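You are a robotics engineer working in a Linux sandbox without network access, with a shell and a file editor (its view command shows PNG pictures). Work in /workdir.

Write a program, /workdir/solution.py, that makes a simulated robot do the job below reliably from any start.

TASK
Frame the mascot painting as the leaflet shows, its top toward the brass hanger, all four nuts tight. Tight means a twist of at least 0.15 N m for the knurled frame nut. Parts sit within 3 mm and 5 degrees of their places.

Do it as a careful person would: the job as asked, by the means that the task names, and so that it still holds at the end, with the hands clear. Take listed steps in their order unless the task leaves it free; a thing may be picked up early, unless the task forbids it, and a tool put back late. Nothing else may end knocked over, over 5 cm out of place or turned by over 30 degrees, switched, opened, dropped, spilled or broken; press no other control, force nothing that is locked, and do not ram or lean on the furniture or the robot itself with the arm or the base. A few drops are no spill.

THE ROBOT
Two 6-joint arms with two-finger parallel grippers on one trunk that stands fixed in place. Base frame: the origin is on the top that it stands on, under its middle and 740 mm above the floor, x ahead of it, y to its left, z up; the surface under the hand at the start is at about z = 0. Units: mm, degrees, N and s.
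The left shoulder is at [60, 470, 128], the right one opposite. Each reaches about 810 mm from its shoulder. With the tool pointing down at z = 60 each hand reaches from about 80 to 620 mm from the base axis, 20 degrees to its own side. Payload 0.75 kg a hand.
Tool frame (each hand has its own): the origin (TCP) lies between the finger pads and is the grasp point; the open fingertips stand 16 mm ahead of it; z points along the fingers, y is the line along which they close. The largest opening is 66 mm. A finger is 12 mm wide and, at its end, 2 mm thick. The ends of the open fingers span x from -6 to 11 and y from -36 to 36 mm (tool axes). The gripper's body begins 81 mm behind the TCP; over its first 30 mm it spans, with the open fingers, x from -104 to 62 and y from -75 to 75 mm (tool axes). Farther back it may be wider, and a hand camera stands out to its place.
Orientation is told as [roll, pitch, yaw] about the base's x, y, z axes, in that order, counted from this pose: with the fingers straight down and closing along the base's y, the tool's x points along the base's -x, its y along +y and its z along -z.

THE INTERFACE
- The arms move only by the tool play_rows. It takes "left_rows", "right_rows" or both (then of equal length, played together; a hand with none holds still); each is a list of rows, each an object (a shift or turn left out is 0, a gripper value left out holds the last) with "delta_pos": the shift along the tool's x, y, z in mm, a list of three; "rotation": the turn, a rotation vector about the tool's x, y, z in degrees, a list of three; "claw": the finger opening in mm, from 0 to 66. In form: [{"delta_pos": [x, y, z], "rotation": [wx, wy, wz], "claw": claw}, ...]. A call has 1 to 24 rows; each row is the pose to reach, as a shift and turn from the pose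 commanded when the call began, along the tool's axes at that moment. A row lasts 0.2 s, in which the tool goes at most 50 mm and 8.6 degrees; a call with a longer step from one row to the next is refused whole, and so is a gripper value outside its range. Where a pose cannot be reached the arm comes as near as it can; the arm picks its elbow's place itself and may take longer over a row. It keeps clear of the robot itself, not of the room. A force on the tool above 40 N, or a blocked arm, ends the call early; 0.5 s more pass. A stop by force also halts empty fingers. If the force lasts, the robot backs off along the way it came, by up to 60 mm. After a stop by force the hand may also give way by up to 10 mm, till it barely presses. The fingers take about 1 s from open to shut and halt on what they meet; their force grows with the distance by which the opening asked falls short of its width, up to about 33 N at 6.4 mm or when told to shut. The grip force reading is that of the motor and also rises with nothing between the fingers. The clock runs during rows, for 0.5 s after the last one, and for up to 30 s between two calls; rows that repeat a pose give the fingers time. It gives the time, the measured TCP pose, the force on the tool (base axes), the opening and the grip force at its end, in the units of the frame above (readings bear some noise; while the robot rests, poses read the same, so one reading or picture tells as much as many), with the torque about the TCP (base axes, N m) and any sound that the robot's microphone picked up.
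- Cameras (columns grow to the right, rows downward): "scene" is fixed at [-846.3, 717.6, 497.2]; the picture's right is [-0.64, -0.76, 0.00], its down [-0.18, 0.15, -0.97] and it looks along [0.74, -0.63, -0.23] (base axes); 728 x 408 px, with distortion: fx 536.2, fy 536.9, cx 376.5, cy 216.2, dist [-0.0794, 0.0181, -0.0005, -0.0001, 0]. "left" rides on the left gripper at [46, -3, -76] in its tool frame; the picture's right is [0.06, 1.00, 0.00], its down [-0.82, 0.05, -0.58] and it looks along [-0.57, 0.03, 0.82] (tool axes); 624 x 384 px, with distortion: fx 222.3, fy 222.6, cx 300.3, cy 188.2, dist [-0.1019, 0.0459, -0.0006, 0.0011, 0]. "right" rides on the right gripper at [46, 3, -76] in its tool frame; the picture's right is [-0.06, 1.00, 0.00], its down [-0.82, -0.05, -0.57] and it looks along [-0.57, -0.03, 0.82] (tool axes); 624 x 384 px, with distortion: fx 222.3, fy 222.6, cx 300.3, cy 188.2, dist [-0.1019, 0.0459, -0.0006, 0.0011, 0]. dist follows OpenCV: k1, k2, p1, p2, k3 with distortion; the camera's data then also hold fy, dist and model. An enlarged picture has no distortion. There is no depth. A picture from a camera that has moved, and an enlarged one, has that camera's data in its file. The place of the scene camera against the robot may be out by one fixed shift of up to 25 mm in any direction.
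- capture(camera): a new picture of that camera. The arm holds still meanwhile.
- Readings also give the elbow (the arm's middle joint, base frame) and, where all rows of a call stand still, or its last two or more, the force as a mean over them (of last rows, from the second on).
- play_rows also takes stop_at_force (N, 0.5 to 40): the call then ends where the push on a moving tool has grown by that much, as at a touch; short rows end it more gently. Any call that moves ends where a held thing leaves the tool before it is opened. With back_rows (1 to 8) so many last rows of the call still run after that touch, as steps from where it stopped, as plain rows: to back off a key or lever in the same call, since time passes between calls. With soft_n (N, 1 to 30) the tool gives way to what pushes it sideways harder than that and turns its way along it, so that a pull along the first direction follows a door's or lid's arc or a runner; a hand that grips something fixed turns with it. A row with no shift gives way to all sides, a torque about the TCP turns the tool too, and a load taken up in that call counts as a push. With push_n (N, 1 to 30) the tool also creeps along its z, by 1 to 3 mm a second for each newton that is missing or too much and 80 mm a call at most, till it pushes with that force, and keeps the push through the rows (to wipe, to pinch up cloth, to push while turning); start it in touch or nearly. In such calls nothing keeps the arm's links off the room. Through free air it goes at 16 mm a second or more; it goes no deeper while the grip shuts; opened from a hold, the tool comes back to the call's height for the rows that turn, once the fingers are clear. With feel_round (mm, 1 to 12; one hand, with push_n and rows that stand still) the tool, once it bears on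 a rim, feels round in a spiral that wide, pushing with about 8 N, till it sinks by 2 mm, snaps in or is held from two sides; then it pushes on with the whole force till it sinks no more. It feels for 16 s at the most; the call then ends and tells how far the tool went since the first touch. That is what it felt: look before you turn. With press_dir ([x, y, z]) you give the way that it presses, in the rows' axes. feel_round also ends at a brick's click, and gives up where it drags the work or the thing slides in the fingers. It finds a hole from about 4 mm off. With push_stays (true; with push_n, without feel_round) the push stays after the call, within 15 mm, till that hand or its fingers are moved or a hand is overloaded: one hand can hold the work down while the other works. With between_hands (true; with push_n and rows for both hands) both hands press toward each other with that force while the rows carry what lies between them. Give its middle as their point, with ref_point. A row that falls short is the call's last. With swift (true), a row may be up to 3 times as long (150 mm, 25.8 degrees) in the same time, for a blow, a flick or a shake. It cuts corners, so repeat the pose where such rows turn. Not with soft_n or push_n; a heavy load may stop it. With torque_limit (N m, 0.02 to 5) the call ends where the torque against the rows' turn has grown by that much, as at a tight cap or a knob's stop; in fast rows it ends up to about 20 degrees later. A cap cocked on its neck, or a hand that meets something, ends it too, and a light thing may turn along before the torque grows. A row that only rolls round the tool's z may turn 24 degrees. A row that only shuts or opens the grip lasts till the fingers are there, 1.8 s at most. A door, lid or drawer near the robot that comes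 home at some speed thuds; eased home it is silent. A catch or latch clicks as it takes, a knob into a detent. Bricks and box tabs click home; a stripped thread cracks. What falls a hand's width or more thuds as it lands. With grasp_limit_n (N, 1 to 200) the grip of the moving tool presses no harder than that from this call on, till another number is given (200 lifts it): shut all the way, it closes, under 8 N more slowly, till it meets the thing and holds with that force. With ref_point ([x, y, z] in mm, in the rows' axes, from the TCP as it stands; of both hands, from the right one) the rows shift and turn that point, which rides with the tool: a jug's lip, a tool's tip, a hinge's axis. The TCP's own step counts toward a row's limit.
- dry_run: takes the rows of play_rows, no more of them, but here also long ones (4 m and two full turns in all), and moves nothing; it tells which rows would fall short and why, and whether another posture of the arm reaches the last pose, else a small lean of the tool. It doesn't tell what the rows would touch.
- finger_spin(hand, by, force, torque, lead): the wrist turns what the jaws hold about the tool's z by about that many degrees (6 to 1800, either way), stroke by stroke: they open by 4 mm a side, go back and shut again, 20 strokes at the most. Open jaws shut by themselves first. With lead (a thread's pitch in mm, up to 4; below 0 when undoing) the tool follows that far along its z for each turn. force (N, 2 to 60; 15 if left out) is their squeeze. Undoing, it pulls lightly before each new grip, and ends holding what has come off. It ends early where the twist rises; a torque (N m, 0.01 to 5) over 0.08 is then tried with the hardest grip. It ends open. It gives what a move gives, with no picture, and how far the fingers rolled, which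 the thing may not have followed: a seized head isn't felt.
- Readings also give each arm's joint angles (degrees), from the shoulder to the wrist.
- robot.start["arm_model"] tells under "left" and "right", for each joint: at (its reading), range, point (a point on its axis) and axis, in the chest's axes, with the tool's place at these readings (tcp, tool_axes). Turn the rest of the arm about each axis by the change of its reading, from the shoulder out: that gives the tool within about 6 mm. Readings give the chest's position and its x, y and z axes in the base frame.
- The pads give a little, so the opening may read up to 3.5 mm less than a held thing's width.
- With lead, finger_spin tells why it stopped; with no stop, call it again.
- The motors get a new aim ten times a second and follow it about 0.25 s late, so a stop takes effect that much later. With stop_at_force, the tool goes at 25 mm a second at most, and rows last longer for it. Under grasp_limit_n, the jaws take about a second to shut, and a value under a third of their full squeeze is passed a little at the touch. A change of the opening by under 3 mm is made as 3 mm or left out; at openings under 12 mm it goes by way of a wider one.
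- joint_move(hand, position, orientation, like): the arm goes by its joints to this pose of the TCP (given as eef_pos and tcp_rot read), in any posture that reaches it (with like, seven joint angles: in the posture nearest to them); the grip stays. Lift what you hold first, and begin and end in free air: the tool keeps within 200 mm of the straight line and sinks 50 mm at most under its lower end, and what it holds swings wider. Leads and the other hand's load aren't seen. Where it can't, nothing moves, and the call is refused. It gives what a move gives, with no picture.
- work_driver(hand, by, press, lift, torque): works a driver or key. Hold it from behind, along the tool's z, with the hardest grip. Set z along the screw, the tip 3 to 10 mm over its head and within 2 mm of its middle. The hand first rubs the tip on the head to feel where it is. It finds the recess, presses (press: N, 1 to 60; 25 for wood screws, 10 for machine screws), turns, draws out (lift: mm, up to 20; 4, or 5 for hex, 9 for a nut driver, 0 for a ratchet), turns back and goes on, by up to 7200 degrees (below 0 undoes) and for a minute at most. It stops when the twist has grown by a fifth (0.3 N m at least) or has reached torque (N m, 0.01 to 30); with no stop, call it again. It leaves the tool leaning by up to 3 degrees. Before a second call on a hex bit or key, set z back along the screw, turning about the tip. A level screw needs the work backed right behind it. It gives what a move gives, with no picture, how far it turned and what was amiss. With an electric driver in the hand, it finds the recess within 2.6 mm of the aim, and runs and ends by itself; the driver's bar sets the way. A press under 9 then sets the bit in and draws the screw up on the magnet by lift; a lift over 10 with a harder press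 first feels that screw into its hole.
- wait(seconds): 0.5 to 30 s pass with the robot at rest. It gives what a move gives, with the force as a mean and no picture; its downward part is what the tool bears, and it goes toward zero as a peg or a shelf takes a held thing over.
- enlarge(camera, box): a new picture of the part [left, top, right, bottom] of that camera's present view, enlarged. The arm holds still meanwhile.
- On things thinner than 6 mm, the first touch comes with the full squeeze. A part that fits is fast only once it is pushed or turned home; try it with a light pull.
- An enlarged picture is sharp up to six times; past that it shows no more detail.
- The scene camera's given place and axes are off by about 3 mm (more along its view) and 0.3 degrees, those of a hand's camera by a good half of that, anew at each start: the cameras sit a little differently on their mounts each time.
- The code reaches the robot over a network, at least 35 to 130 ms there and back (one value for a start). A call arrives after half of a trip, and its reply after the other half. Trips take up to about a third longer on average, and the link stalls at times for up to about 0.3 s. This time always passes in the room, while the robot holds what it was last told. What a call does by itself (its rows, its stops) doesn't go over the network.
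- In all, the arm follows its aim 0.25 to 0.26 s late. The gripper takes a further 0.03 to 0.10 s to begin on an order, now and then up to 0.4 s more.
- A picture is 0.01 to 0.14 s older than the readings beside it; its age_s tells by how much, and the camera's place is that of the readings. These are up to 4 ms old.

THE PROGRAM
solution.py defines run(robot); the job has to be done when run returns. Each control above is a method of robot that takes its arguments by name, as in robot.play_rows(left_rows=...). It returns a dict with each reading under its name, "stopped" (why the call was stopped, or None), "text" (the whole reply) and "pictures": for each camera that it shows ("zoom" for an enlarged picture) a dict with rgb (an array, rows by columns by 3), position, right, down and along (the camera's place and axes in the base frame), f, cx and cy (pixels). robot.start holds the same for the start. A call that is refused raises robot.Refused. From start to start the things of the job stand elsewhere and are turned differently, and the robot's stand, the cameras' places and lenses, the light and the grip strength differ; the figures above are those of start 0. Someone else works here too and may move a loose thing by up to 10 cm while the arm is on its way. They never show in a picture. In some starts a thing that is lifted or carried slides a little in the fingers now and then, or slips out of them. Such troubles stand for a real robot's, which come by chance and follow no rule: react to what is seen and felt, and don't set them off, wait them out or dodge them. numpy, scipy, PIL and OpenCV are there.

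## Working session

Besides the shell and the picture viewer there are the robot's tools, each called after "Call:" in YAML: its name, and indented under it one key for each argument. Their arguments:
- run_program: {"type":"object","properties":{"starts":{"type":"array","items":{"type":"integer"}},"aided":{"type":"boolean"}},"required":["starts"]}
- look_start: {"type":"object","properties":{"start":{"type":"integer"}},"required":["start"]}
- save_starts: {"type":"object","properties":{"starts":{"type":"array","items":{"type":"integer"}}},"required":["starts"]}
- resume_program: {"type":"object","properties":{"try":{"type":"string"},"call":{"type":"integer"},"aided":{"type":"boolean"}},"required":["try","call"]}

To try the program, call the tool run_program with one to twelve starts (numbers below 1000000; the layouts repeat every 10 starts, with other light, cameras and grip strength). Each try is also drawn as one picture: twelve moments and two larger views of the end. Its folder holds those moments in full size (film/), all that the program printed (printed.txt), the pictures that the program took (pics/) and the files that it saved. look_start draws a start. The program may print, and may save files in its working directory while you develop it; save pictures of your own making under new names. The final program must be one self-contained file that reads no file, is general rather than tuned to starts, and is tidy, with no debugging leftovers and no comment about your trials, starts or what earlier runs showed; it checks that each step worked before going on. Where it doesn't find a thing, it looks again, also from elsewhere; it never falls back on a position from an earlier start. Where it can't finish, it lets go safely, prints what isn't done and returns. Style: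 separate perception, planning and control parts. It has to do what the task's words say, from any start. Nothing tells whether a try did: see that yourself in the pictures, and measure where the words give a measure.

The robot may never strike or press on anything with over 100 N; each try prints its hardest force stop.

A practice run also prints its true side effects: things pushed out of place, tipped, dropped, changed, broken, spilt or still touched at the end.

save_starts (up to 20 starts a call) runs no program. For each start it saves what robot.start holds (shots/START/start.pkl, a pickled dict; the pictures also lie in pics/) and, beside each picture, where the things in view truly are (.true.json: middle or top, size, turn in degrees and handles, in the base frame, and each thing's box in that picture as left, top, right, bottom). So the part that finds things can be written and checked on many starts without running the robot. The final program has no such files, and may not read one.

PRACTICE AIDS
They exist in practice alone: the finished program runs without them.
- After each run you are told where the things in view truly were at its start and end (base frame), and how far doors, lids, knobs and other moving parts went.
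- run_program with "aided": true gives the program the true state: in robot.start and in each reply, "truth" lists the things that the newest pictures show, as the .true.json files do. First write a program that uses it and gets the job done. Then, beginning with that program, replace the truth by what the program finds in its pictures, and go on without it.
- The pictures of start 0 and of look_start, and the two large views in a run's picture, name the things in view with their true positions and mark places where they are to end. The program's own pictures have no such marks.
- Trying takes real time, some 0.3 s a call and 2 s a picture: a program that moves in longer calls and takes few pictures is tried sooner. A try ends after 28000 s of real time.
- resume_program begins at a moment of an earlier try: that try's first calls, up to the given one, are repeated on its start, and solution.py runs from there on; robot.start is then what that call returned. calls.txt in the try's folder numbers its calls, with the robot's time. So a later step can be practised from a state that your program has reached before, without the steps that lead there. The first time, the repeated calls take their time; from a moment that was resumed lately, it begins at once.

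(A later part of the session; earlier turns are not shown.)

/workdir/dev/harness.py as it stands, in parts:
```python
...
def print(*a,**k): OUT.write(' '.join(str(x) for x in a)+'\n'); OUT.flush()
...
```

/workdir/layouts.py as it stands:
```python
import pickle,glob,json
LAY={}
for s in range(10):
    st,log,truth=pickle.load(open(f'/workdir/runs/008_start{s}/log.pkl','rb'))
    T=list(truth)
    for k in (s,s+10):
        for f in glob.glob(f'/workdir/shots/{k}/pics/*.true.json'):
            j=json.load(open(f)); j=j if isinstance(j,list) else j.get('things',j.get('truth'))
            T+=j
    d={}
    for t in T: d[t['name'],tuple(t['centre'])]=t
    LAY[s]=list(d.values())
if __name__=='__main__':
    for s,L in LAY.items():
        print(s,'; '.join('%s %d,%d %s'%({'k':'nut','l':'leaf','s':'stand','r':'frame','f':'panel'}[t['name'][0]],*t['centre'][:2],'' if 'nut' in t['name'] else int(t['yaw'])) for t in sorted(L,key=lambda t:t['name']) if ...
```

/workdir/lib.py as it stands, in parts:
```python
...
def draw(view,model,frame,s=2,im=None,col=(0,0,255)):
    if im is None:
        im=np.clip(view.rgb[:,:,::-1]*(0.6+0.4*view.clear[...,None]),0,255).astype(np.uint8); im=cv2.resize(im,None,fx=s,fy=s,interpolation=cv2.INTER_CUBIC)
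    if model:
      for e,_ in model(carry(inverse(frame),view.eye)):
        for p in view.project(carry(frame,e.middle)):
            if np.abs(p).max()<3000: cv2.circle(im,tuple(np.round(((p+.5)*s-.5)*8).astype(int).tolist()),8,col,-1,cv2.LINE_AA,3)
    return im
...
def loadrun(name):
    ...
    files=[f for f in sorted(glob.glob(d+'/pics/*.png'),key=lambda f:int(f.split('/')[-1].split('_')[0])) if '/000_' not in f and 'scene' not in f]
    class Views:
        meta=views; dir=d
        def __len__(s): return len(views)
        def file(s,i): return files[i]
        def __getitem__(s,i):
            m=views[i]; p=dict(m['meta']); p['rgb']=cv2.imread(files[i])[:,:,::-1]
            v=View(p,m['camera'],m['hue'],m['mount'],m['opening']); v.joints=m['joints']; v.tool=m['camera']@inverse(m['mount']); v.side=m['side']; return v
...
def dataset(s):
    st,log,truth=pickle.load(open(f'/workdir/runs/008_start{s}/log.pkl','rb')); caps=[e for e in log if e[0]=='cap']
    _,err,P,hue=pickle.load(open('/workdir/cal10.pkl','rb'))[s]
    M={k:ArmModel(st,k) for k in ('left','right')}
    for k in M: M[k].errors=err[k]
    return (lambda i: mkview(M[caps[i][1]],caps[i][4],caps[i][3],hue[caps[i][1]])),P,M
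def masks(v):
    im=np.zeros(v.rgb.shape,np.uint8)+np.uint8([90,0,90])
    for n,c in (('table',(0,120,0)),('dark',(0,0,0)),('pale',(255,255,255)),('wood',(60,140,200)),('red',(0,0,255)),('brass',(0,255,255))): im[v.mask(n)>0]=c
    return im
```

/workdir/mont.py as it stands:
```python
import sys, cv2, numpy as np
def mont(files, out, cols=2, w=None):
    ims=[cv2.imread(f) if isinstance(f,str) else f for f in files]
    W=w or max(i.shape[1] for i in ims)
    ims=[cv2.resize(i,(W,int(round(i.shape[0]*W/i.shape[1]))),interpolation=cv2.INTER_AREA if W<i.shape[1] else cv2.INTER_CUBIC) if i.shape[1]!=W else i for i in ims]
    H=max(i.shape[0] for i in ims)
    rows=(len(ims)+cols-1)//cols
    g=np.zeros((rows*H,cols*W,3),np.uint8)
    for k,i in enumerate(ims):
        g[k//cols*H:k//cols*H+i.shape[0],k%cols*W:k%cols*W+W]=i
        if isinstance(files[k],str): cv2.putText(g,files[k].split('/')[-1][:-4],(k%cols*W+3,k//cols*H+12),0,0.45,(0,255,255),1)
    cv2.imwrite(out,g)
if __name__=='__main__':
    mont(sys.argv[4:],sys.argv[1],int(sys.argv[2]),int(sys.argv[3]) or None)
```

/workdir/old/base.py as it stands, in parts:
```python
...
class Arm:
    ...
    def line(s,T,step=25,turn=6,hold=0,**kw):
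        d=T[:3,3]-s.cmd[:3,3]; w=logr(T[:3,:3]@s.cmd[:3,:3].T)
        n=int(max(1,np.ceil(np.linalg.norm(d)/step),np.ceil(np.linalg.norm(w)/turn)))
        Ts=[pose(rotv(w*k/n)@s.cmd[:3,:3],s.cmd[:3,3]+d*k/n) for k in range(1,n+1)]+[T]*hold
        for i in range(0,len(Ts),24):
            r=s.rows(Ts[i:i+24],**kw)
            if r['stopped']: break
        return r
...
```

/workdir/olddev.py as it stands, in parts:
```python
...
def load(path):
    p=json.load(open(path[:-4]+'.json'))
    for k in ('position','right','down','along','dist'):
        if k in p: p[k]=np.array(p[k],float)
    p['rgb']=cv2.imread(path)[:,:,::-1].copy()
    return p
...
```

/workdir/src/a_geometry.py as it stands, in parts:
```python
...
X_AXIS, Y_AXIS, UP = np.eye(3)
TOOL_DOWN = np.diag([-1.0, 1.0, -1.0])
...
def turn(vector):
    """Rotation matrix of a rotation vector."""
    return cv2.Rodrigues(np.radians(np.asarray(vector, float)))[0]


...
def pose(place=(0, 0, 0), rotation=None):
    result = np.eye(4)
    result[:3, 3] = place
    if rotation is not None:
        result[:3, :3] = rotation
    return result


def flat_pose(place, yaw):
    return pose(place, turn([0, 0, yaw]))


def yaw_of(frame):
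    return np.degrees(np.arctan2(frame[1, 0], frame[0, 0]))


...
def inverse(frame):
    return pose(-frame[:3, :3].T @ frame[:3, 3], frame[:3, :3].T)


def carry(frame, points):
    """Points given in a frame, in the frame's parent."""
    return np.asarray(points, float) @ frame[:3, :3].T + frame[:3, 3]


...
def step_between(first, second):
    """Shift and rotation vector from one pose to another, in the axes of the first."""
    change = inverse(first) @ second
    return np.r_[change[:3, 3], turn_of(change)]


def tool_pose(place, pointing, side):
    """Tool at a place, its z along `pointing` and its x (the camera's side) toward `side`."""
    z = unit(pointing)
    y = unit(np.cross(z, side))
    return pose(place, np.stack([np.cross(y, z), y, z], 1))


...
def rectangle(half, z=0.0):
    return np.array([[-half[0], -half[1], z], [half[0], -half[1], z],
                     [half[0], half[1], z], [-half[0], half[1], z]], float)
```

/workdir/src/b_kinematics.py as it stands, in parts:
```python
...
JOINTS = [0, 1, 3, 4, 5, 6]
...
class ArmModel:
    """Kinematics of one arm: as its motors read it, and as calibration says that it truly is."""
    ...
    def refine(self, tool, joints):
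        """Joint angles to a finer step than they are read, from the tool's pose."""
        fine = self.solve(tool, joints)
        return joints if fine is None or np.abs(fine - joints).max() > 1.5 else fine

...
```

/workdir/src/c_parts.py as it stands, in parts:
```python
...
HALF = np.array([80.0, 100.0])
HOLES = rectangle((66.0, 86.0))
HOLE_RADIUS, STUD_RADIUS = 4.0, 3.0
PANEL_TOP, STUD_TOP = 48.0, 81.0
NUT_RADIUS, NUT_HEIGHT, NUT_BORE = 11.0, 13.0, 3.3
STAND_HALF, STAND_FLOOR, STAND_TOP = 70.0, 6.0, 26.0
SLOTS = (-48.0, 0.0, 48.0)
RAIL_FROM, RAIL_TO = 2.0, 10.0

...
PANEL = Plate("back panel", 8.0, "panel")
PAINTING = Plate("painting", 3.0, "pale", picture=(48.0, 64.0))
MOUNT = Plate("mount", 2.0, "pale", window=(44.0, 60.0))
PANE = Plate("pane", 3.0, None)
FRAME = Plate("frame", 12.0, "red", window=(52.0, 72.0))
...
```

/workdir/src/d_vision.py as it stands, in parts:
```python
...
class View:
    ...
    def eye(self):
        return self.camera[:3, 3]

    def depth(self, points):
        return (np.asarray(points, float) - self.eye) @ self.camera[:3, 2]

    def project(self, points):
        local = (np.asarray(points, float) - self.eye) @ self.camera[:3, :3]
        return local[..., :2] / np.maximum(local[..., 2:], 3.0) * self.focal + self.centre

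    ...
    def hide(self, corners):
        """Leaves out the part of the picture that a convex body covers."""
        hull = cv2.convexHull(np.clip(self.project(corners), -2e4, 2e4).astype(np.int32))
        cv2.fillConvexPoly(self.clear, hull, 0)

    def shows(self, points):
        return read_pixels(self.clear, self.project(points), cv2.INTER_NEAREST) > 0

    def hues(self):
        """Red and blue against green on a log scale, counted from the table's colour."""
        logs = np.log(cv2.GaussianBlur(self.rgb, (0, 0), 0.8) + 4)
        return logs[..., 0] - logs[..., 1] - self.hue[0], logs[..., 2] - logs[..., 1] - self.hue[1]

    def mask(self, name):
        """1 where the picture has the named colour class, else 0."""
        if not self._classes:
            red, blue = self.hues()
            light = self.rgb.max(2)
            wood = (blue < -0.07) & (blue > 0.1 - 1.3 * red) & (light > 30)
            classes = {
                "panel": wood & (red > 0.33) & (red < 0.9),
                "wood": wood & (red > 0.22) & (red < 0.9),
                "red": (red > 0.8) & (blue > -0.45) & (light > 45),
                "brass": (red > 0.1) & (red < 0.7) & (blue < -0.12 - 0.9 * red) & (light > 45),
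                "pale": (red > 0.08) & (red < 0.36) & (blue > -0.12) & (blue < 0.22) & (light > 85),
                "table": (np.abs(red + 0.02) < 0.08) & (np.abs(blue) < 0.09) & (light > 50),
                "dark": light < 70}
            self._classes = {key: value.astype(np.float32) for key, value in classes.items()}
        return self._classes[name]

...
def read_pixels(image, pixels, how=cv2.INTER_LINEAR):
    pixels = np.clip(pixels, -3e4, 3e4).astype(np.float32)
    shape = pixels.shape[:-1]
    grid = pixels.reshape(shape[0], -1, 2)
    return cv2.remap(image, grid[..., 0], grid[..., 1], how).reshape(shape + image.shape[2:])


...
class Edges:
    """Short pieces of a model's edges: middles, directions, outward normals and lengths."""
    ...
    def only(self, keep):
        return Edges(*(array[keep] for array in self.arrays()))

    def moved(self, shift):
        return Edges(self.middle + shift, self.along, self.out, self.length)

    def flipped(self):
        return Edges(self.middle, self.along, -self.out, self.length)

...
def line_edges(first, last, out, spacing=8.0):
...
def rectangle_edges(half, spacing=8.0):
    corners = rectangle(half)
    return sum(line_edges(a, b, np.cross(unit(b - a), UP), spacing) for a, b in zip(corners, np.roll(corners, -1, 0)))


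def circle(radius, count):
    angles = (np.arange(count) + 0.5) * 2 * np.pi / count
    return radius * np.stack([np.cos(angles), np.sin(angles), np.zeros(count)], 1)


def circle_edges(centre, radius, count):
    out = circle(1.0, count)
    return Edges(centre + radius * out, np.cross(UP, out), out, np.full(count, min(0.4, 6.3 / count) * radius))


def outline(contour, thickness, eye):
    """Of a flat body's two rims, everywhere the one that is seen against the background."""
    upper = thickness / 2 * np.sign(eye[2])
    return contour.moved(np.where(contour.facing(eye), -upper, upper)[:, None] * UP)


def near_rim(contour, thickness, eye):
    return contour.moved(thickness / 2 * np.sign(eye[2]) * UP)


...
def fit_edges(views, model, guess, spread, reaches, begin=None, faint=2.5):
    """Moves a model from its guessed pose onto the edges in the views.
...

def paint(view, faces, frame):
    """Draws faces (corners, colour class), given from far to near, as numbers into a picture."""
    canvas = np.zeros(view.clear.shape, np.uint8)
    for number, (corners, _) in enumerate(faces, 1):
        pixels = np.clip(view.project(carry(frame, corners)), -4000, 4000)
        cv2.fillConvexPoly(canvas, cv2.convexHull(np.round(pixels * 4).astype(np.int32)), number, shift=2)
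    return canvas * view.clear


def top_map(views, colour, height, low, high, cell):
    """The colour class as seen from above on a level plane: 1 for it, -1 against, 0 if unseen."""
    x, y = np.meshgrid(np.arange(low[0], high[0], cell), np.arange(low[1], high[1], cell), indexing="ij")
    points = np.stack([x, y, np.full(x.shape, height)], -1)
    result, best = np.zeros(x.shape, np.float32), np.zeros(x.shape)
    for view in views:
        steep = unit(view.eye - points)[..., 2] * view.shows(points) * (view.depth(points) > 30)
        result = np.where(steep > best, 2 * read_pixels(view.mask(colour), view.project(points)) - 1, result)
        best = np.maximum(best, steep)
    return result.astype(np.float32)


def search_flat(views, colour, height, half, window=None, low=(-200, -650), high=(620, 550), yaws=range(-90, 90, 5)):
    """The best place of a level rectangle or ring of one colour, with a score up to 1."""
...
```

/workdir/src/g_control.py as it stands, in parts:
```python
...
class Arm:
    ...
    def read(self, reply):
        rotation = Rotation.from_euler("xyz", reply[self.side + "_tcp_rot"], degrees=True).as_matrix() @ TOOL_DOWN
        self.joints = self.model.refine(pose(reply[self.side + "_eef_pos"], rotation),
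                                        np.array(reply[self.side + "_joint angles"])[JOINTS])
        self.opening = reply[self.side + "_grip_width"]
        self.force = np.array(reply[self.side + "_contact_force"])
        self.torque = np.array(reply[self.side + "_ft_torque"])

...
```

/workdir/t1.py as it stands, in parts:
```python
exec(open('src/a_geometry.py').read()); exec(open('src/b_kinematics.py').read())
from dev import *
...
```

View /workdir/pics/m.png

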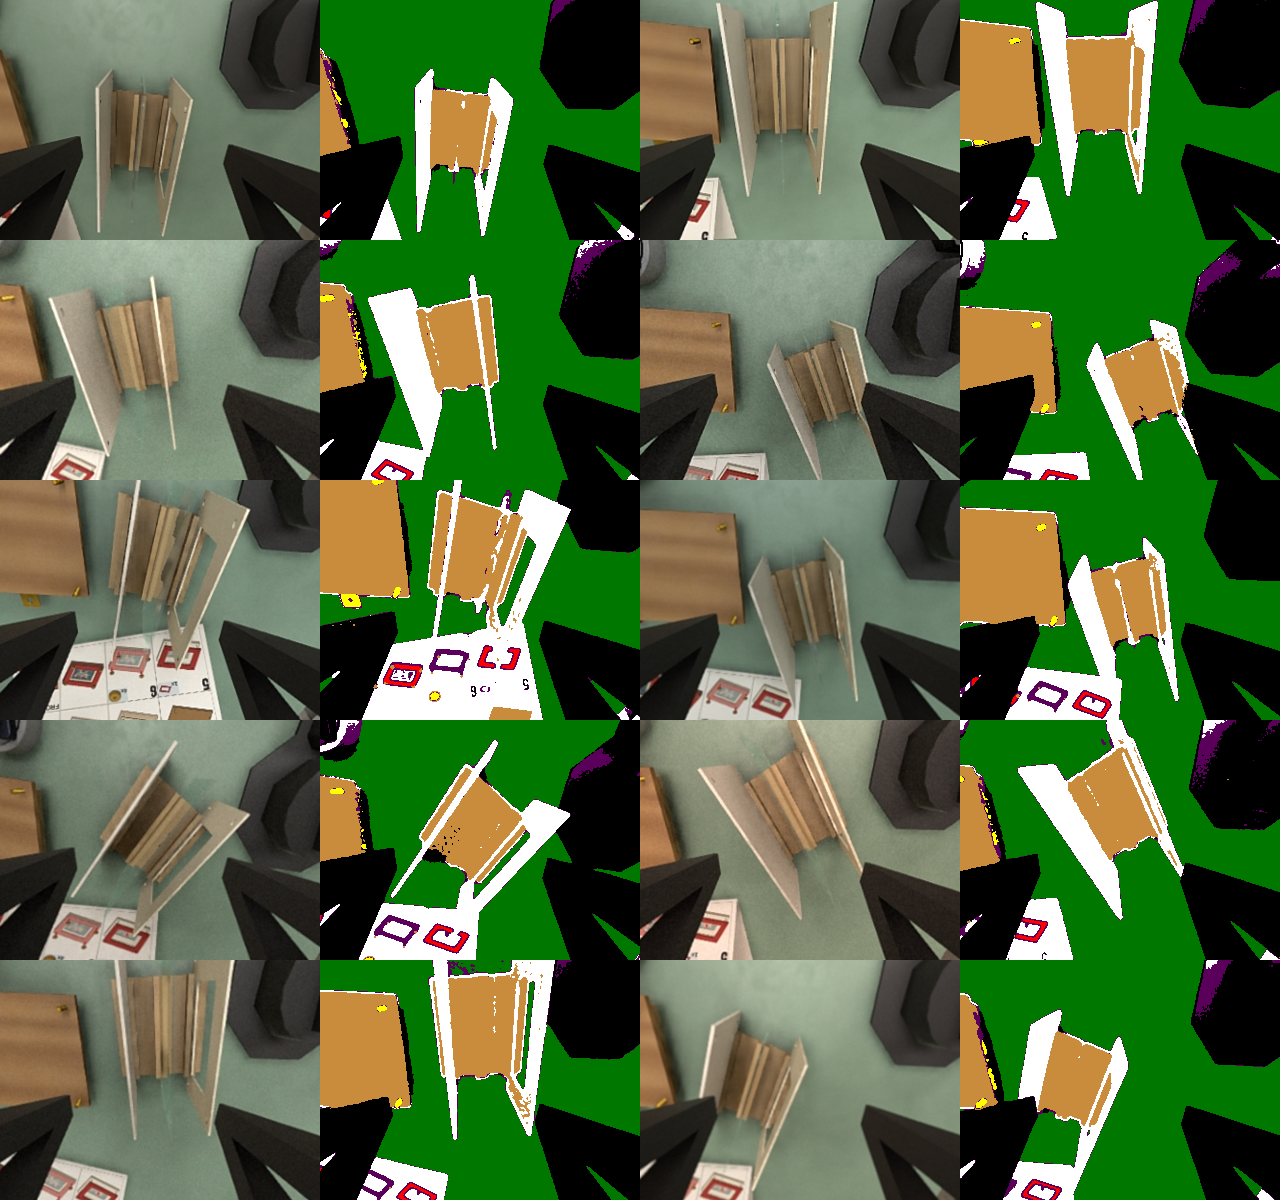

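```bash
cd /workdir && python3 - <<'E'
s=open('lib.py').read()
s=s.replace("    class Views:","    files=files[len(files)-len(views):]\n    class Views:")
s+='''
def rect(v,T,hx,hy,s=3,g=10):
    a,b=np.meshgrid(np.arange(-hx,hx,1/s),np.arange(-hy,hy,1/s))
    im=read_pixels(v.rgb,v.project(carry(T,np.stack([a,b,0*a],-1))))[:,:,::-1].clip(0,255).astype(np.uint8).copy()
    if g:
        for k in range(-(hx//g)*g,hx,g): cv2.line(im,(int((k+hx)*s),int(hy*s)-4),(int((k+hx)*s),int(hy*s)+4+6*(k%50==0)),(255,0,0))
        for k in range(-(hy//g)*g,hy,g): cv2.line(im,(int(hx*s)-4,int((k+hy)*s)),(int(hx*s)+4+6*(k%50==0),int((k+hy)*s)),(255,0,0))
    return im
'''
open('lib.py','w').write(s)
E
cat > t5.py <<'E'
exec(open('lib.py').read())
st,log,V=loadrun('015')
ims=[rect(V[1],flat_pose([206.5,178,26],-19.2),85,85,3),rect(V[1],flat_pose([206.5,178,6],-19.2),85,85,3)]
D,P,M=dataset(9)
S=tool_pose([191,134,86],turn([0,0,-19])@-Y_AXIS,UP); v=D(8)
m=lambda e:[(outline(rectangle_edges(HALF),3,e),None)]
f=fit_edges([v],m,S,[5,5,5,2,2,2],(6,4,3,2,2)); print(f.quality); ims.append(rect(v,f.frame@pose([0,0,1.5]),85,105,2.4))
D,P,M=dataset(9); v=D(10); S=tool_pose([223,225,86],turn([0,0,-19])@-Y_AXIS,UP)
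f=fit_edges([v],m,S,[5,5,5,2,2,2],(6,4,3,2,2)); print(f.quality); ims.append(rect(v,f.frame@pose([0,0,-1]),85,105,2.4))
mont(ims,'pics/m.png',4,380)
E
python3 t5.py
```

```text
0.7
0.8833333333333333
```

View /workdir/pics/m.png

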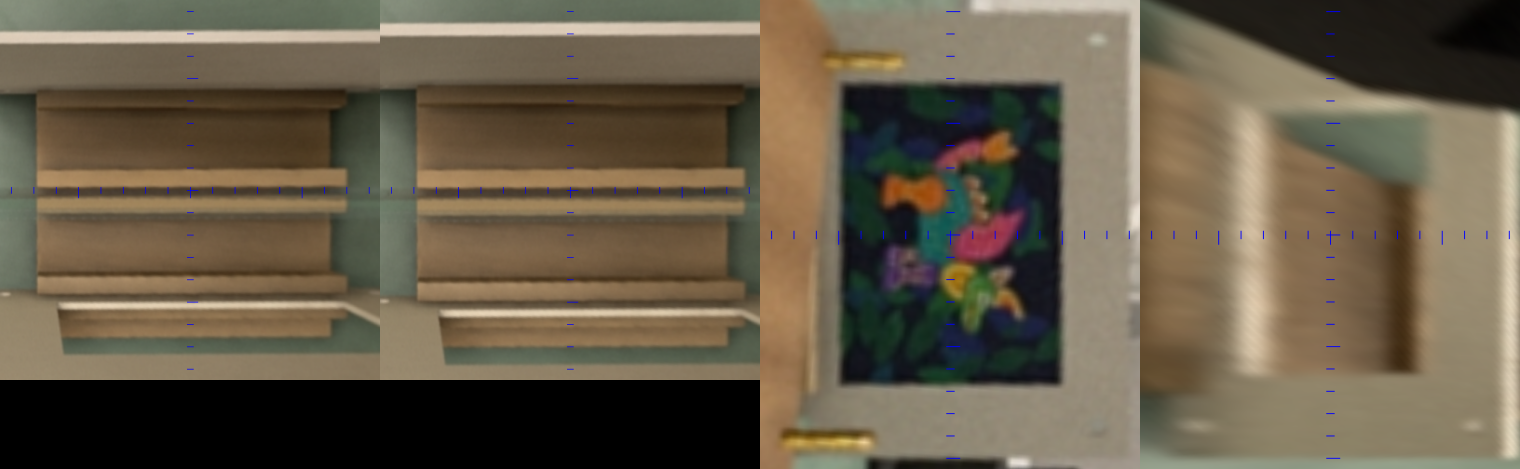

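```bash
cd /workdir && python3 - <<'E'
s=open('src/d_vision.py').read()
a=s.index('def paint('); b=s.index('def top_map(')
s=s[:a]+s[b:]
s+='''def search_standing(views, samples, centre, reach, yaws):
    """The best place and turn of a thing that stands on the table, with a score up to 1.

    `samples` lists (points of the thing, what each colour class counts there)."""
    votes = [(view, points, sum(worth * view.mask(name) for name, worth in colours.items()) * view.clear)
             for view in views for points, colours in samples]
    offsets = np.arange(-reach, reach + 1, 10.0)
    trials = np.stack(np.meshgrid(centre[0] + offsets, centre[1] + offsets, yaws), -1).reshape(-1, 3)
    nearby = np.stack(np.meshgrid(*[np.arange(-2.0, 3)] * 3), -1).reshape(-1, 3)
    for blur in (4.0, 2.0, 1.0):
        turns = Rotation.from_euler("z", trials[:, 2:], degrees=True).as_matrix().astype(np.float32)
        places = (trials * [1, 1, 0])[:, None]
        scores = np.zeros(len(trials))
        for view, points, image in votes:
            image = cv2.GaussianBlur(image, (0, 0), blur)
            for part in np.array_split(np.arange(len(trials)), len(trials) // 8000 + 1):
                scores[part] += read_pixels(image, view.project(points @ turns[part].transpose(0, 2, 1) + places[part])).mean(1)
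        best = trials[np.argsort(-scores)[:5]]
        trials = (best[:, None] + nearby * [blur, blur, blur / 2]).reshape(-1, 3)
    return scores.max() / len(votes), flat_pose(best[0] * [1, 1, 0], best[0, 2])


def search_rectangles(view, frame, halves, reach, swing):
    """Slides and turns rectangles about one middle in the plane of a frame, onto edges however faint.
    Gives the part of their length that lies on an edge, and the pose."""
    size = np.max(halves, axis=0).astype(int) + reach + 12
    grid = np.stack(np.meshgrid(np.arange(-size[0], size[0] + 1), np.arange(-size[1], size[1] + 1), 0, indexing="ij"), -1)[:, :, 0]
    smooth = cv2.GaussianBlur(view.rgb, (0, 0), max(0.5, 0.6 * view.focal[0] / view.depth(frame[:3, 3])))
    best = (-np.inf, frame)
    for yaw in np.arange(-swing, swing + 0.1, 1.0):
        turned = frame @ flat_pose([0, 0, 0], yaw)
        pixels = view.project(carry(turned, grid))
        image = read_pixels(smooth, pixels)
        seen = cv2.erode(read_pixels(view.clear, pixels, cv2.INTER_NEAREST), np.ones((5, 5), np.uint8)) > 0
        score = 0
        for order in ((0, 1), (1, 0)):
            rise = np.linalg.norm(np.gradient(cv2.blur(image.transpose(order + (2,)), (15, 1)), axis=0), axis=2)
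            crest = rise - cv2.morphologyEx(rise, cv2.MORPH_OPEN, np.ones((7, 1), np.uint8))
            edge = np.where(seen.transpose(order), np.clip(crest - 0.5, 0, 1), 0.3).astype(np.float32)
            edge = cv2.blur(cv2.dilate(edge, np.ones((3, 1), np.uint8)), (1, 3))
            row, column = size[list(order)]
            for half in halves:
                across, along = np.round(half).astype(int)[list(order)]
                sums = cv2.boxFilter(edge, -1, (2 * along + 1, 1), normalize=False)
                for line in (row - across, row + across):
                    score = score + sums[line - reach:line + reach + 1, column - reach:column + reach + 1].transpose(order)
        if score.max() > best[0]:
            best = (score.max(), turned @ pose(np.r_[np.subtract(np.unravel_index(score.argmax(), score.shape), reach), 0]))
    return best[0] / (4 * np.sum(halves)), best[1]


'''
open('src/d_vision.py','w').write(s)
s=open('src/a_geometry.py').read()
s+='''def box(half, low, high):
    return np.vstack([rectangle(half, low), rectangle(half, high)])


def lattice(xs, ys, zs):
    return np.stack(np.meshgrid(xs, ys, zs), -1).reshape(-1, 3).astype(float)


def around(point, radius):
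    return point + radius * np.vstack([np.eye(3), -np.eye(3)])


'''
open('src/a_geometry.py','w').write(s)
s=open('src/c_parts.py').read()
s=s.replace("RAIL_FROM, RAIL_TO = 2.0, 10.0","RAIL_FROM, RAIL_TO = 2.2, 10.2").replace("(48.0, 64.0)","(49.5, 67.0)").replace("11.0, 13.0, 3.3","10.6, 13.0, 3.25")
s+='''def in_slot(slot):
    """Pose of a sheet in the stand, whose x runs along the slots."""
    return tool_pose([0, slot, STAND_FLOOR + HALF[0]], -Y_AXIS, UP)


'''
open('src/c_parts.py','w').write(s)
s=open('src/e_find.py').read()
s+='''def hide_panel(view, panel, top=PANEL_TOP):
    """Leaves the panel, with its hanger and what is on it, out of a view."""
    view.hide(carry(panel, box(HALF + 2, -6, top - panel[2, 3] + 1)))
    view.hide(carry(panel, box((20, 20), -4, 4) + (HALF[0] + 14) * X_AXIS))
    for hole in HOLES:
        view.hide(carry(panel, hole + box((6, 6), 0, STUD_TOP - panel[2, 3] + 2)))


def search_stand(views, opaque, centre, reach, yaws):
    """Rough pose of the stand, with pale sheets in the given slots."""
    samples = [(lattice(np.linspace(-62, 62, 5), np.linspace(-62, 62, 7), 14), {"wood": 1, "table": -1}),
               (rectangle_edges((84, 84), 24).middle + 14 * UP, {"wood": -1, "table": 0.5, "pale": 0.5})]
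    border = rectangle_edges(HALF - 6, 24).middle
    for slot in opaque:
        samples.append((carry(in_slot(slot), border[border[:, 0] > -40]), {"pale": 1, "table": -1}))
    return search_standing(views, samples, centre, reach, yaws)


def standing_sheet(part, eye):
    """The top edge and the upper part of both ends of a sheet, in its own frame."""
    rim = rectangle_edges(HALF, 10)
    top, ends = rim.only(rim.out[:, 0] > 0.5), rim.only((np.abs(rim.out[:, 1]) > 0.5) & (rim.middle[:, 0] > -50))
    edges = top.moved(part.thickness / 2 * UP) + top.moved(-part.thickness / 2 * UP)
    for sign in (-1, 1):
        corner = np.array([HALF[0], sign * HALF[1], 0])
        edges += line_edges(corner - 0.8 * UP, corner + 0.8 * UP, sign * Y_AXIS, 0.8)
    return edges + outline(ends, part.thickness, eye) if abs(eye[2]) > 15 else edges


def fit_stand(view, guess, sheets):
    """Fits the stand's rails and the pale sheets in it; `sheets` tells the slot of each sheet."""
    opaque = {part: slot for part, slot in sheets.items() if part.colour}
    rail = rectangle_edges((STAND_HALF, (RAIL_TO - RAIL_FROM) / 2), 12)
    rails = sum(rail.moved([0, slot + side * (RAIL_FROM + RAIL_TO) / 2, STAND_TOP]) for slot in SLOTS for side in (-1, 1))
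    base = rectangle_edges((STAND_HALF, STAND_HALF), 7)
    base = base.only(np.abs(base.middle[:, 1:2] - SLOTS).min(1) > RAIL_TO + 4)

    def unhidden(edges, eye):
        for slot in opaque.values():
            level = edges.middle + (eye - edges.middle) * (STAND_FLOOR + 2 * HALF[0] - STAND_TOP) / (eye[2] - STAND_TOP)
            edges = edges.only((level[:, 1] - slot) * np.sign(edges.middle[:, 1] - slot) > 5)
        return edges

    def sheet_edges(eye):
        return [(standing_sheet(part, carry(inverse(in_slot(slot)), eye)).carried(in_slot(slot + 2)), None)
                for part, slot in opaque.items()]

    def rough(eye):
        ends = rails.only(np.abs(rails.out[:, 0]) > 0.5)
        return [(unhidden(ends + outline(base, STAND_FLOOR, eye).moved(STAND_FLOOR / 2 * UP), eye), None)] + sheet_edges(eye)

    def fine(eye):
        return rough(eye) + [(unhidden(rails.only(np.abs(rails.out[:, 1]) > 0.5), eye), None)]

    spread = [20, 20, 0.5, 0.1, 0.1, 8]
    begin = fit_edges([view], rough, guess, spread, (12, 8, 5, 4)).frame
    return fit_edges([view], fine, guess, spread, (3, 2.5, 2), begin)


def fit_standing_sheet(view, part, guess):
    return fit_edges([view], lambda eye: [(standing_sheet(part, eye), None)], guess, [0.7, 5, 3, 1, 0.3, 0.1], (6, 4, 2, 1.5))


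def plate_model(part, holes=True):
    """Edge model of a layer that is seen from its face."""
    def model(eye):
        contour = rectangle_edges(HALF, 10)
        if part.window:
            contour += rectangle_edges(part.window, 10).flipped()
        if holes:
            contour += sum(circle_edges(hole, HOLE_RADIUS, 10) for hole in HOLES).flipped()
        edges = outline(contour, part.thickness, eye) if part.thickness < 4 else near_rim(contour, part.thickness, eye)
        if part.picture:
            edges += near_rim(rectangle_edges(part.picture, 10), part.thickness, eye)
        return [(edges, None)]
    return model


def frame_outline(eye):
    return [(outline(rectangle_edges(HALF) + rectangle_edges(FRAME.window).flipped(), FRAME.thickness, eye), "red")]


def find_frame(views):
    """The red frame where it lies on the table, or None."""
    score, guess = search_flat(views, "red", FRAME.thickness / 2, HALF, FRAME.window)
    fit = fit_edges(views, frame_outline, guess, [10, 10, 0.5, 0.05, 0.05, 5], (10, 6, 4, 3))
    return fit.frame if score > 0.35 and fit.quality > 0.4 else None


def find_nuts(views, height=0.0, low=(-140, -560), high=(480, 120)):
    """Places of nuts that stand on a level, the likeliest first."""
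    cell, radius = 2.0, 12
    brass, glare, pale, red = (np.maximum(top_map(views, name, height + 9, low, high, cell), 0)
                               for name in ("brass", "glare", "pale", "red"))
    distance = cell * np.hypot(*np.mgrid[-radius:radius + 1, -radius:radius + 1])

    def mean(image, where):
        return cv2.filter2D(image, -1, (where / where.sum()).astype(np.float32))

    disc, ring = distance < 11, (distance > 17) & (distance < 24)
    shiny = np.maximum(brass, glare)
    score = mean(shiny, disc) - mean(np.maximum(shiny, pale) + 0.4 * red, ring)
    found = []
    while score.max() > 0.25:
        row, column = np.unravel_index(score.argmax(), score.shape)
        found.append(np.array([low[0] + row * cell, low[1] + column * cell, height + NUT_HEIGHT / 2]))
        cv2.circle(score, (int(column), int(row)), 10, -1, -1)
    return found


def nut_model(eye):
    knurl = outline(circle_edges(np.zeros(3), NUT_RADIUS, 24), 8.8, eye).moved(1.1 * UP)
    return [(knurl + circle_edges(NUT_HEIGHT / 2 * UP, NUT_BORE, 12), None)]


'''
open('src/e_find.py','w').write(s)
s=open('src/d_vision.py').read()
s=s.replace('''    def flipped(self''','''    def carried(self, frame):
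        return Edges(carry(frame, self.middle), self.along @ frame[:3, :3].T, self.out @ frame[:3, :3].T, self.length)

    def flipped(self''').replace('''                "dark": light < 70}''','''                "glare": (light > 228) & (red > 0),
                "dark": light < 70}''')
open('src/d_vision.py','w').write(s)
E
cat > t6.py <<'E'
exec(open('lib.py').read())
from layouts import LAY
for s in range(10):
    V,P,M=dataset(s); T={t['name'].split()[0]:t for t in LAY[s]}
    G=flat_pose([160,T['frame']['centre'][1],44],0)@inverse(P)
    t0=time.time(); v=V(9); hide_panel(v,P); sc,S=search_stand([v],(-48,48),(170,260),170,np.arange(-90,90,8))
    TS=flat_pose(T['slotted']['centre'][:2]+[0],T['mascot']['yaw'])
    f=fit_stand(V(16),S,dict(zip((PAINTING,PANE,MOUNT),SLOTS)))
    g=fit_standing_sheet(V(15),PAINTING,f.frame@in_slot(-46.5))
    print(s,'%.2f'%sc,step_between(TS,G@S)[[0,1,5]],'fine %.2f'%f.quality,step_between(TS,G@f.frame)[[0,1,5]],'sheet %.2f'%g.quality,carry(G,g.frame[:3,3])-T['mascot']['centre'],'t %.1f'%(time.time()-t0))
    vs=[V(i) for i in range(3)]
    for v in vs: hide_panel(v,P)
    F=find_frame(vs); N=find_nuts(vs); TN=np.array([t['centre'] for t in LAY[s] if 'nut' in t['name']])
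    print('    frame',None if F is None else step_between(flat_pose(T['red']['centre'],T['red']['yaw']+90),G@F)[[0,1,5]],'nuts',[np.linalg.norm(TN-carry(G,n),axis=1).min().round(1).item() for n in N])
E
python3 t6.py
```

```text
0 0.79 [-3.24  2.72  0.59] fine 0.79 [-0.67  1.41  0.19] sheet 1.00 [-5.11  3.67  0.38] t 0.2
    frame [-1.24  2.96  0.18] nuts [0.8, 3.4, 1.6, 1.4, 442.9]
1 0.81 [-2.57  1.59  0.36] fine 0.69 [-1.52  0.72  0.12] sheet 0.97 [-3.67  1.93  0.63] t 0.2
    frame [1.46 1.73 0.2 ] nuts [2.0, 1.1, 1.5, 1.3]
2 0.77 [-1.53  2.4  -0.03] fine 0.81 [-1.15  2.28 -0.3 ] sheet 0.97 [-3.18  2.09 -1.76] t 0.2
    frame [ 1.96  2.36 -0.15] nuts [1.0, 1.5, 0.5, 2.2, 506.1, 492.1, 476.9, 463.9, 284.0, 443.6, 348.6, 391.6, 287.2, 303.6, 369.7, 380.6, 329.0]
3 0.61 [-4.28  3.14 -0.45] fine 0.66 [-0.51  1.21  0.08] sheet 1.00 [-1.72  2.07 -1.25] t 0.2
    frame [-2.25  0.32  0.18] nuts [2.1, 1.5, 1.7, 1.3]
4 0.83 [-2.56  2.83 -0.46] fine 0.64 [-0.34  1.   -0.37] sheet 1.00 [-0.32  1.79 -0.27] t 0.2
    frame None nuts [1.2, 1.6, 0.9, 3.1, 112.4, 103.4, 372.2, 376.7, 437.8, 75.2, 64.2, 63.7, 92.7]
5 0.80 [-5.6   2.2   0.01] fine 0.74 [-2.13  1.49 -0.44] sheet 1.00 [-4.8   1.23  0.6 ] t 0.2
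    frame [1.57 1.3  0.07] nuts [2.6, 0.8, 1.2, 1.2]
6 0.80 [-1.52  1.01 -0.39] fine 0.69 [-0.87  0.02  0.07] sheet 0.96 [-2.55  1.62 -1.18] t 0.2
    frame [ 1.77  1.71 -0.47] nuts [4.1, 2.8, 2.9, 2.5, 347.0, 336.9, 370.6, 293.3, 348.4, 327.3]
7 0.74 [-1.6   2.51 -0.31] fine 0.82 [-0.47  0.41 -0.  ] sheet 1.00 [-1.87  0.54 -1.03] t 0.2
    frame [ 0.28  0.85 -0.39] nuts [1.2, 1.8, 2.2, 1.5]
8 0.68 [10.02  1.62 -0.05] fine 0.76 [ 4.4   0.31 -0.44] sheet 1.00 [ 0.06  1.59 -0.39] t 0.2
    frame [ 1.25  0.95 -0.2 ] nuts [3.6, 3.1, 1.9, 0.9, 365.5, 307.4, 316.4, 402.0]
9 0.66 [-4.08  1.08 -0.6 ] fine 0.67 [-0.3   0.97 -0.41] sheet 0.94 [-1.83  3.   -1.25] t 0.2
    frame [ 0.64 -0.13  1.01] nuts [2.0, 1.0, 1.2, 1.8]
```

```bash
cd /workdir && cat > t5.py <<'E'
exec(open('lib.py').read())
ims=[]
for s,i in ((4,0),(4,1),(2,2),(6,2)):
    V,P,M=dataset(s); v=V(i); ims+=[v.rgb[20:230,:,::-1].clip(0,255).astype(np.uint8),masks(v)[20:230]]
mont(ims,'pics/m.png',2,600)
E
python3 t5.py
```

```text
(no output)
```

View /workdir/pics/m.png

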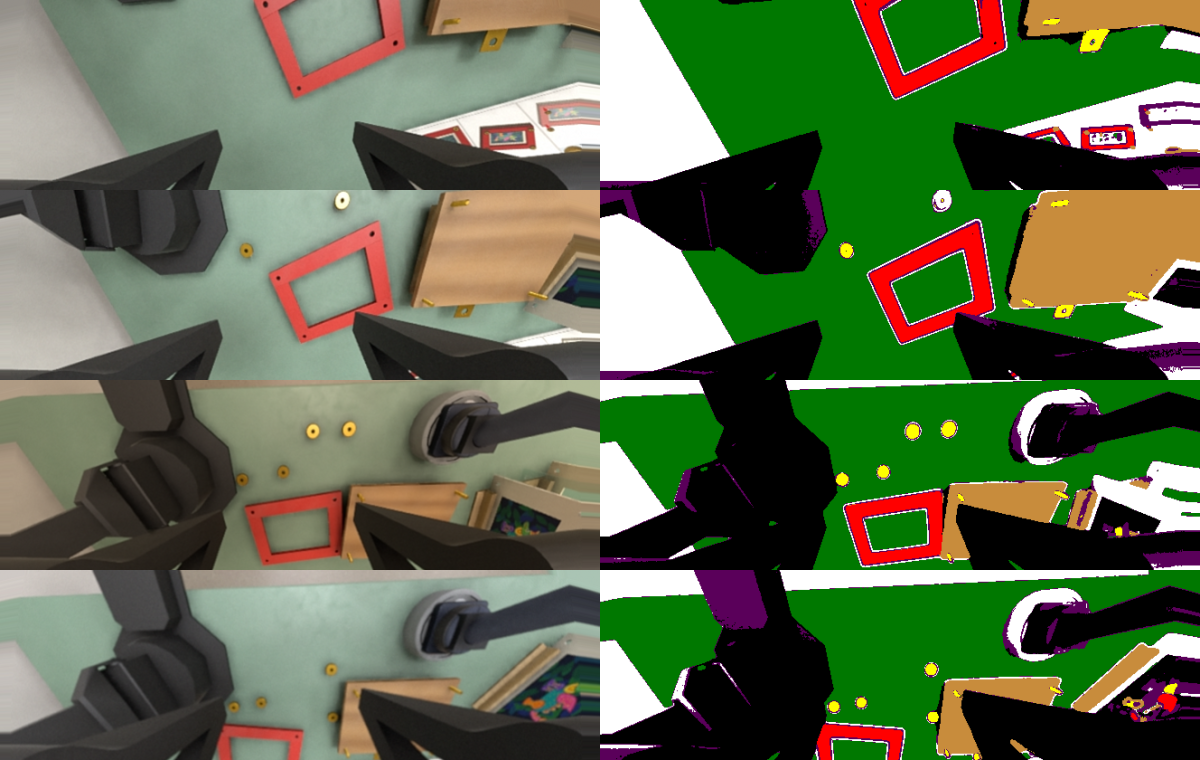

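```bash
cd /workdir && python3 - <<'E'
s=open('src/e_find.py').read()
s=s.replace('''    brass, glare, pale, red = (np.maximum(top_map(views, name, height + 9, low, high, cell), 0)
                               for name in ("brass", "glare", "pale", "red"))''','''    brass, glare, pale, table = (np.maximum(top_map(views, name, height + 9, low, high, cell), 0)
                                 for name in ("brass", "glare", "pale", "table"))''')
s=s.replace("score = mean(shiny, disc) - mean(np.maximum(shiny, pale) + 0.4 * red, ring)","score = (mean(shiny, disc) - mean(np.maximum(shiny, pale), ring)) * np.minimum(mean(table, ring) / 0.3, 1)")
open('src/e_find.py','w').write(s)
E
python3 t6.py | grep frame; cat > t5.py <<'E'
exec(open('lib.py').read())
for s in range(10):
    V,P,M=dataset(s); vs=[V(i) for i in range(3)]
    sc,g=search_flat(vs,"red",6,HALF,FRAME.window); fit = fit_edges(vs, frame_outline, g, [10, 10, 0.5, 0.05, 0.05, 5], (10, 6, 4, 3))
    pts=carry(fit.frame,rectangle_edges((66,86),5).middle+6*UP); o=[]
    for v in vs:
        r,b=v.hues(); k=v.shows(pts)
        if k.sum()>5: o.append(np.r_[np.percentile(read_pixels(r,v.project(pts))[k],[10,50]),np.median(read_pixels(b,v.project(pts))[k])])
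    print(s,round(sc,2),g[:2,3],yaw_of(g).round(),round(fit.quality,2),*o)
E
python3 t5.py
```

```text
    frame [-1.24  2.96  0.18] nuts [0.8, 3.4, 1.6, 1.4]
    frame [1.46 1.73 0.2 ] nuts [2.0, 1.1, 1.5, 1.3]
    frame [ 1.96  2.36 -0.15] nuts [1.0, 1.5, 0.5, 2.2, 489.4, 505.5, 475.9, 284.0, 463.0, 305.6, 287.2, 443.6]
    frame [-2.25  0.32  0.18] nuts [2.1, 1.5, 1.7, 1.3]
    frame None nuts [1.2, 1.6, 0.9, 3.1, 370.3, 374.9, 103.4, 110.4, 89.4, 90.4, 63.2, 72.8, 59.3, 84.9]
    frame [1.57 1.3  0.07] nuts [2.6, 0.8, 1.2, 1.2]
    frame [ 1.77  1.71 -0.47] nuts [4.1, 2.8, 2.9, 2.5]
    frame [ 0.28  0.85 -0.39] nuts [1.2, 1.8, 2.2, 1.5]
    frame [ 1.25  0.95 -0.2 ] nuts [3.6, 3.1, 1.9, 0.9]
    frame [ 0.64 -0.13  1.01] nuts [2.0, 1.0, 1.2, 1.8]
0 0.79 [ 184. -274.] -10.0 0.43 [0.82 1.12 0.06] [0.97 1.2  0.02] [ 1.16  1.23 -0.  ]
1 0.87 [ 228. -226.] 5.0 0.49 [0.97 1.15 0.04] [1.06 1.21 0.01] [1.15 1.21 0.01]
2 0.77 [ 196. -246.] 5.0 0.5 [0.83 1.09 0.06] [0.92 1.2  0.02] [1.15 1.21 0.  ]
3 0.87 [ 192. -250.] 5.0 0.46 [0.96 1.11 0.06] [0.94 1.2  0.02] [1.15 1.22 0.01]
4 0.87 [ 212. -186.] 20.0 0.36 [0.86 1.05 0.07] [0.95 1.15 0.03] [1.11 1.18 0.02]
5 0.88 [ 216. -186.] 10.0 0.49 [1.03 1.11 0.06] [1.02 1.21 0.02] [1.14 1.22 0.01]
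6 0.87 [ 272. -334.] -10.0 0.47 [0.98 1.2  0.03] [1.13 1.2  0.01] [1.13 1.17 0.01]
7 0.86 [ 212. -266.] -5.0 0.44 [0.96 1.15 0.05] [1.01 1.21 0.02] [1.16 1.23 0.01]
8 0.86 [ 204. -174.] 5.0 0.49 [0.94 1.07 0.06] [0.97 1.16 0.02] [1.13 1.18 0.01]
9 0.79 [ 196. -262.] 15.0 0.44 [0.86 1.12 0.06] [0.93 1.15 0.04] [1.16 1.21 0.01]
```

```bash
cd /workdir && python3 - <<'E'
s=open('src/d_vision.py').read()
s=s.replace('(light > 228) & (red > 0)','(self.rgb[..., 0] > 228) & (red > 0.06) & (blue < 0.16)').replace("(np.abs(blue) < 0.09) & (light > 50),","(np.abs(blue) < 0.09) & (light > 50) & (self.rgb[..., 0] < 228),")
open('src/d_vision.py','w').write(s)
s=open('src/e_find.py').read()
s=s.replace("if score > 0.35 and fit.quality > 0.4 else","if score > 0.4 else")
open('src/e_find.py','w').write(s)
E
python3 t6.py | grep frame | cut -c30-; cat > t5.py <<'E'
exec(open('lib.py').read())
ims=[]
for s,i in ((9,10),(9,2),(5,8),(5,6)):
    V,P,M=dataset(s); v=V(i); im=draw(v,None,None,1)
    pts=[circle(45,30),circle(45,30)+45*UP,circle(30,20)+100*UP]+[circle(20,12)+[-(z-100)*.25,0,z] for z in (150,200,250,300)]
    pts+=[carry(P,rectangle_edges((60,80),5).middle-44*UP)]
    for p in v.project(np.vstack(pts)):
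        if np.abs(p).max()<2000: cv2.circle(im,tuple(np.round(p).astype(int).tolist()),1,(0,0,255),-1)
    ims.append(im)
mont(ims,'pics/m.png',2)
E
python3 t5.py
```

```text
 nuts [0.8, 3.4, 1.6, 1.4]
ts [2.0, 1.1, 1.5, 1.3]
 nuts [1.0, 1.5, 0.5, 2.2, 489.4, 505.5, 475.9, 284.0, 463.0, 305.6, 287.2, 443.6]
 nuts [2.1, 1.5, 1.7, 1.3]
 nuts [1.2, 1.6, 0.9, 3.1, 370.3, 374.9, 103.4, 110.4, 89.4, 90.4, 63.2, 72.8, 59.3, 84.9]
ts [2.6, 0.8, 1.2, 1.2]
 nuts [4.1, 2.8, 2.9, 2.5]
 nuts [1.2, 1.8, 2.2, 1.5]
 nuts [3.6, 3.1, 1.9, 0.9]
 nuts [2.0, 1.0, 1.2, 1.8]
```

View /workdir/pics/m.png

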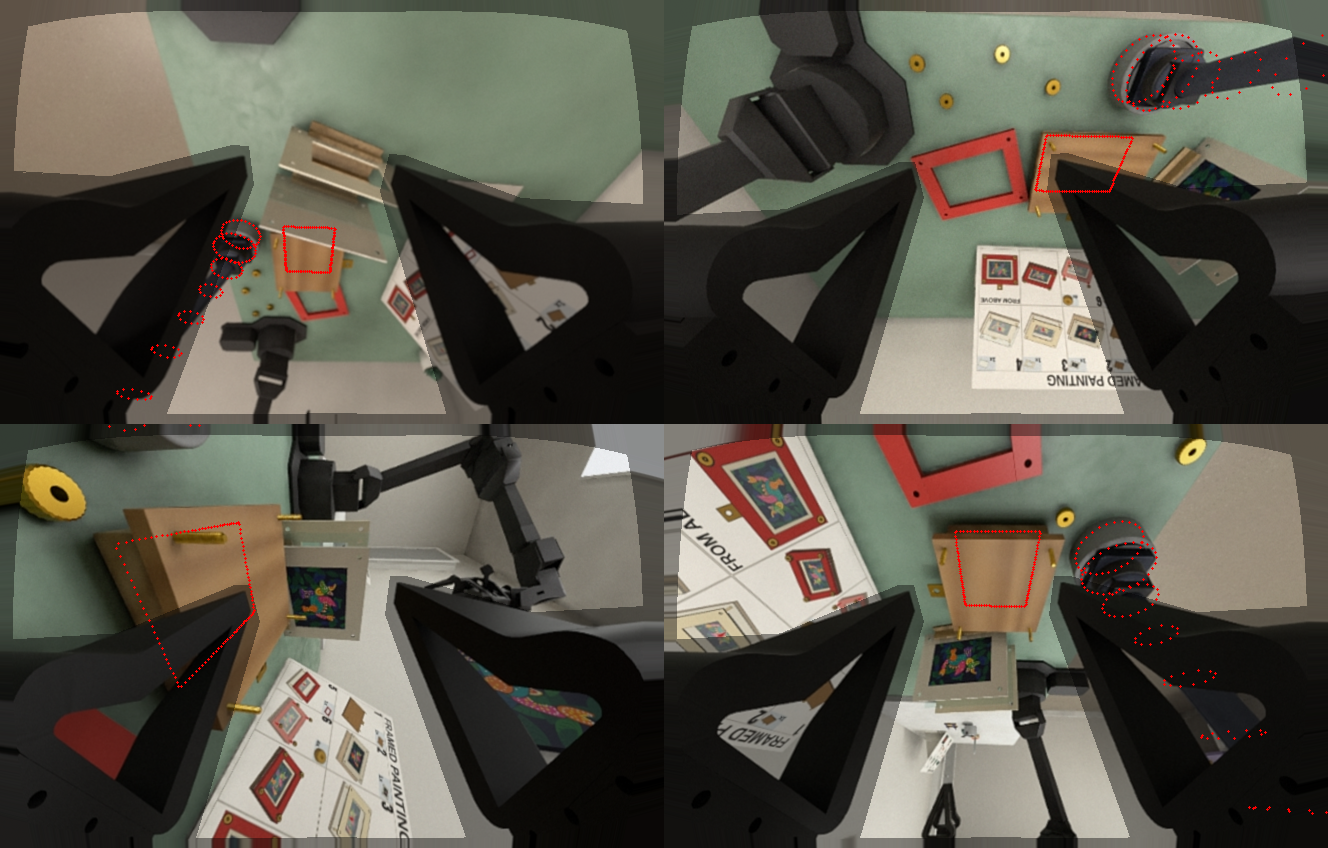

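```bash
cd /workdir && cat > t5.py <<'E'
exec(open('lib.py').read())
st,log,V=pickle.load(open('runs/014_start9/log.pkl','rb'))
m=ArmModel(pickle.load(open('runs/009_start9/log.pkl','rb'))[0],'right')
p=None
for i,(n,kw,r) in enumerate(log[:28]):
    if n!='play_rows': continue
    T=pose(r['right_eef_pos'],Rotation.from_euler('xyz',r['right_tcp_rot'],degrees=True).as_matrix()@TOOL_DOWN); q0=np.array(r['right_joint angles'])[JOINTS]; q=m.refine(T,q0)
    if p is not None and len(kw['right_rows'])==5: print(i,q0,q-p,T[:3,3],r['right_contact_force'])
    p=q
E
python3 t5.py
```

```text
Traceback (most recent call last):
  File "/workdir/t5.py", line 8, in <module>
    if p is not None and len(kw['right_rows'])==5: print(i,q0,q-p,T[:3,3],r['right_contact_force'])
                             ~~^^^^^^^^^^^^^^
KeyError: 'right_rows'
```

```bash
cd /workdir && sed -i "s/kw\['right_rows'\]/kw.get('right_rows',[])/" t5.py && python3 t5.py
```

```text
15 [ 62.8   6.6 105.8   1.9  67.5   8.1] [ 0.06 -0.   -0.2   0.18 -0.03 -0.01] [ 224.3 -136.6  105.3] [0.6, 0.4, -0.4]
16 [ 62.8   6.6 106.1   1.9  67.6   8.1] [ 0.   -0.01  0.37 -0.03  0.15  0.01] [ 223.2 -138.9  103.6] [0.1, -2.1, -0.9]
17 [ 62.8   6.6 105.6   2.   67.7   8.1] [ 0.06 -0.02 -0.48  0.02 -0.02  0.05] [ 224.  -136.3  106. ] [-0.9, -1.1, -0.5]
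18 [ 62.8   6.6 106.    2.   67.5   8.3] [-0.03  0.08  0.29  0.05 -0.08  0.15] [ 223.4 -137.5  104.1] [-0.1, 0.3, -1.2]
19 [ 62.8   6.6 106.    2.   67.4   8.3] [-0.07 -0.1   0.1  -0.03 -0.19  0.03] [ 224.  -137.6  104.3] [-0.4, -1.2, -2.4]
20 [ 62.8   6.6 105.7   2.   67.2   8.3] [-0.    0.08 -0.37  0.04 -0.12 -0.02] [ 225.  -135.4  105.6] [1.9, 2.8, 0.5]
21 [ 62.8   6.3 106.2   2.1  67.4   8.3] [-0.01 -0.33  0.46  0.16  0.15 -0.07] [ 223.3 -137.8  105.5] [-0.8, -3.1, 0.0]
22 [ 62.7   6.6 105.9   2.2  67.2   8.4] [-0.03  0.28 -0.23  0.09 -0.17  0.03] [ 224.  -136.2  104.8] [0.6, 3.7, -0.7]
23 [ 62.6   6.5 105.9   2.3  67.6   8.4] [-0.13 -0.1   0.01  0.05  0.38  0.06] [ 224.  -137.7  105.4] [-0.6, -1.3, -1.1]
24 [ 62.6   6.5 105.7   2.4  67.5   8.4] [-0.01  0.08 -0.33  0.06 -0.06 -0.03] [ 224.8 -135.9  106.5] [0.9, 2.3, -0.3]
25 [ 62.6   6.5 105.9   2.5  67.7   8.4] [-0.03 -0.06  0.33  0.19  0.21  0.  ] [ 223.3 -137.9  105.3] [-1.1, -2.6, -1.4]
26 [ 62.6   6.8 105.8   2.6  67.6   8.4] [ 0.07  0.32 -0.17  0.   -0.15  0.16] [ 223.5 -136.5  104.1] [1.1, 1.7, 0.3]
```

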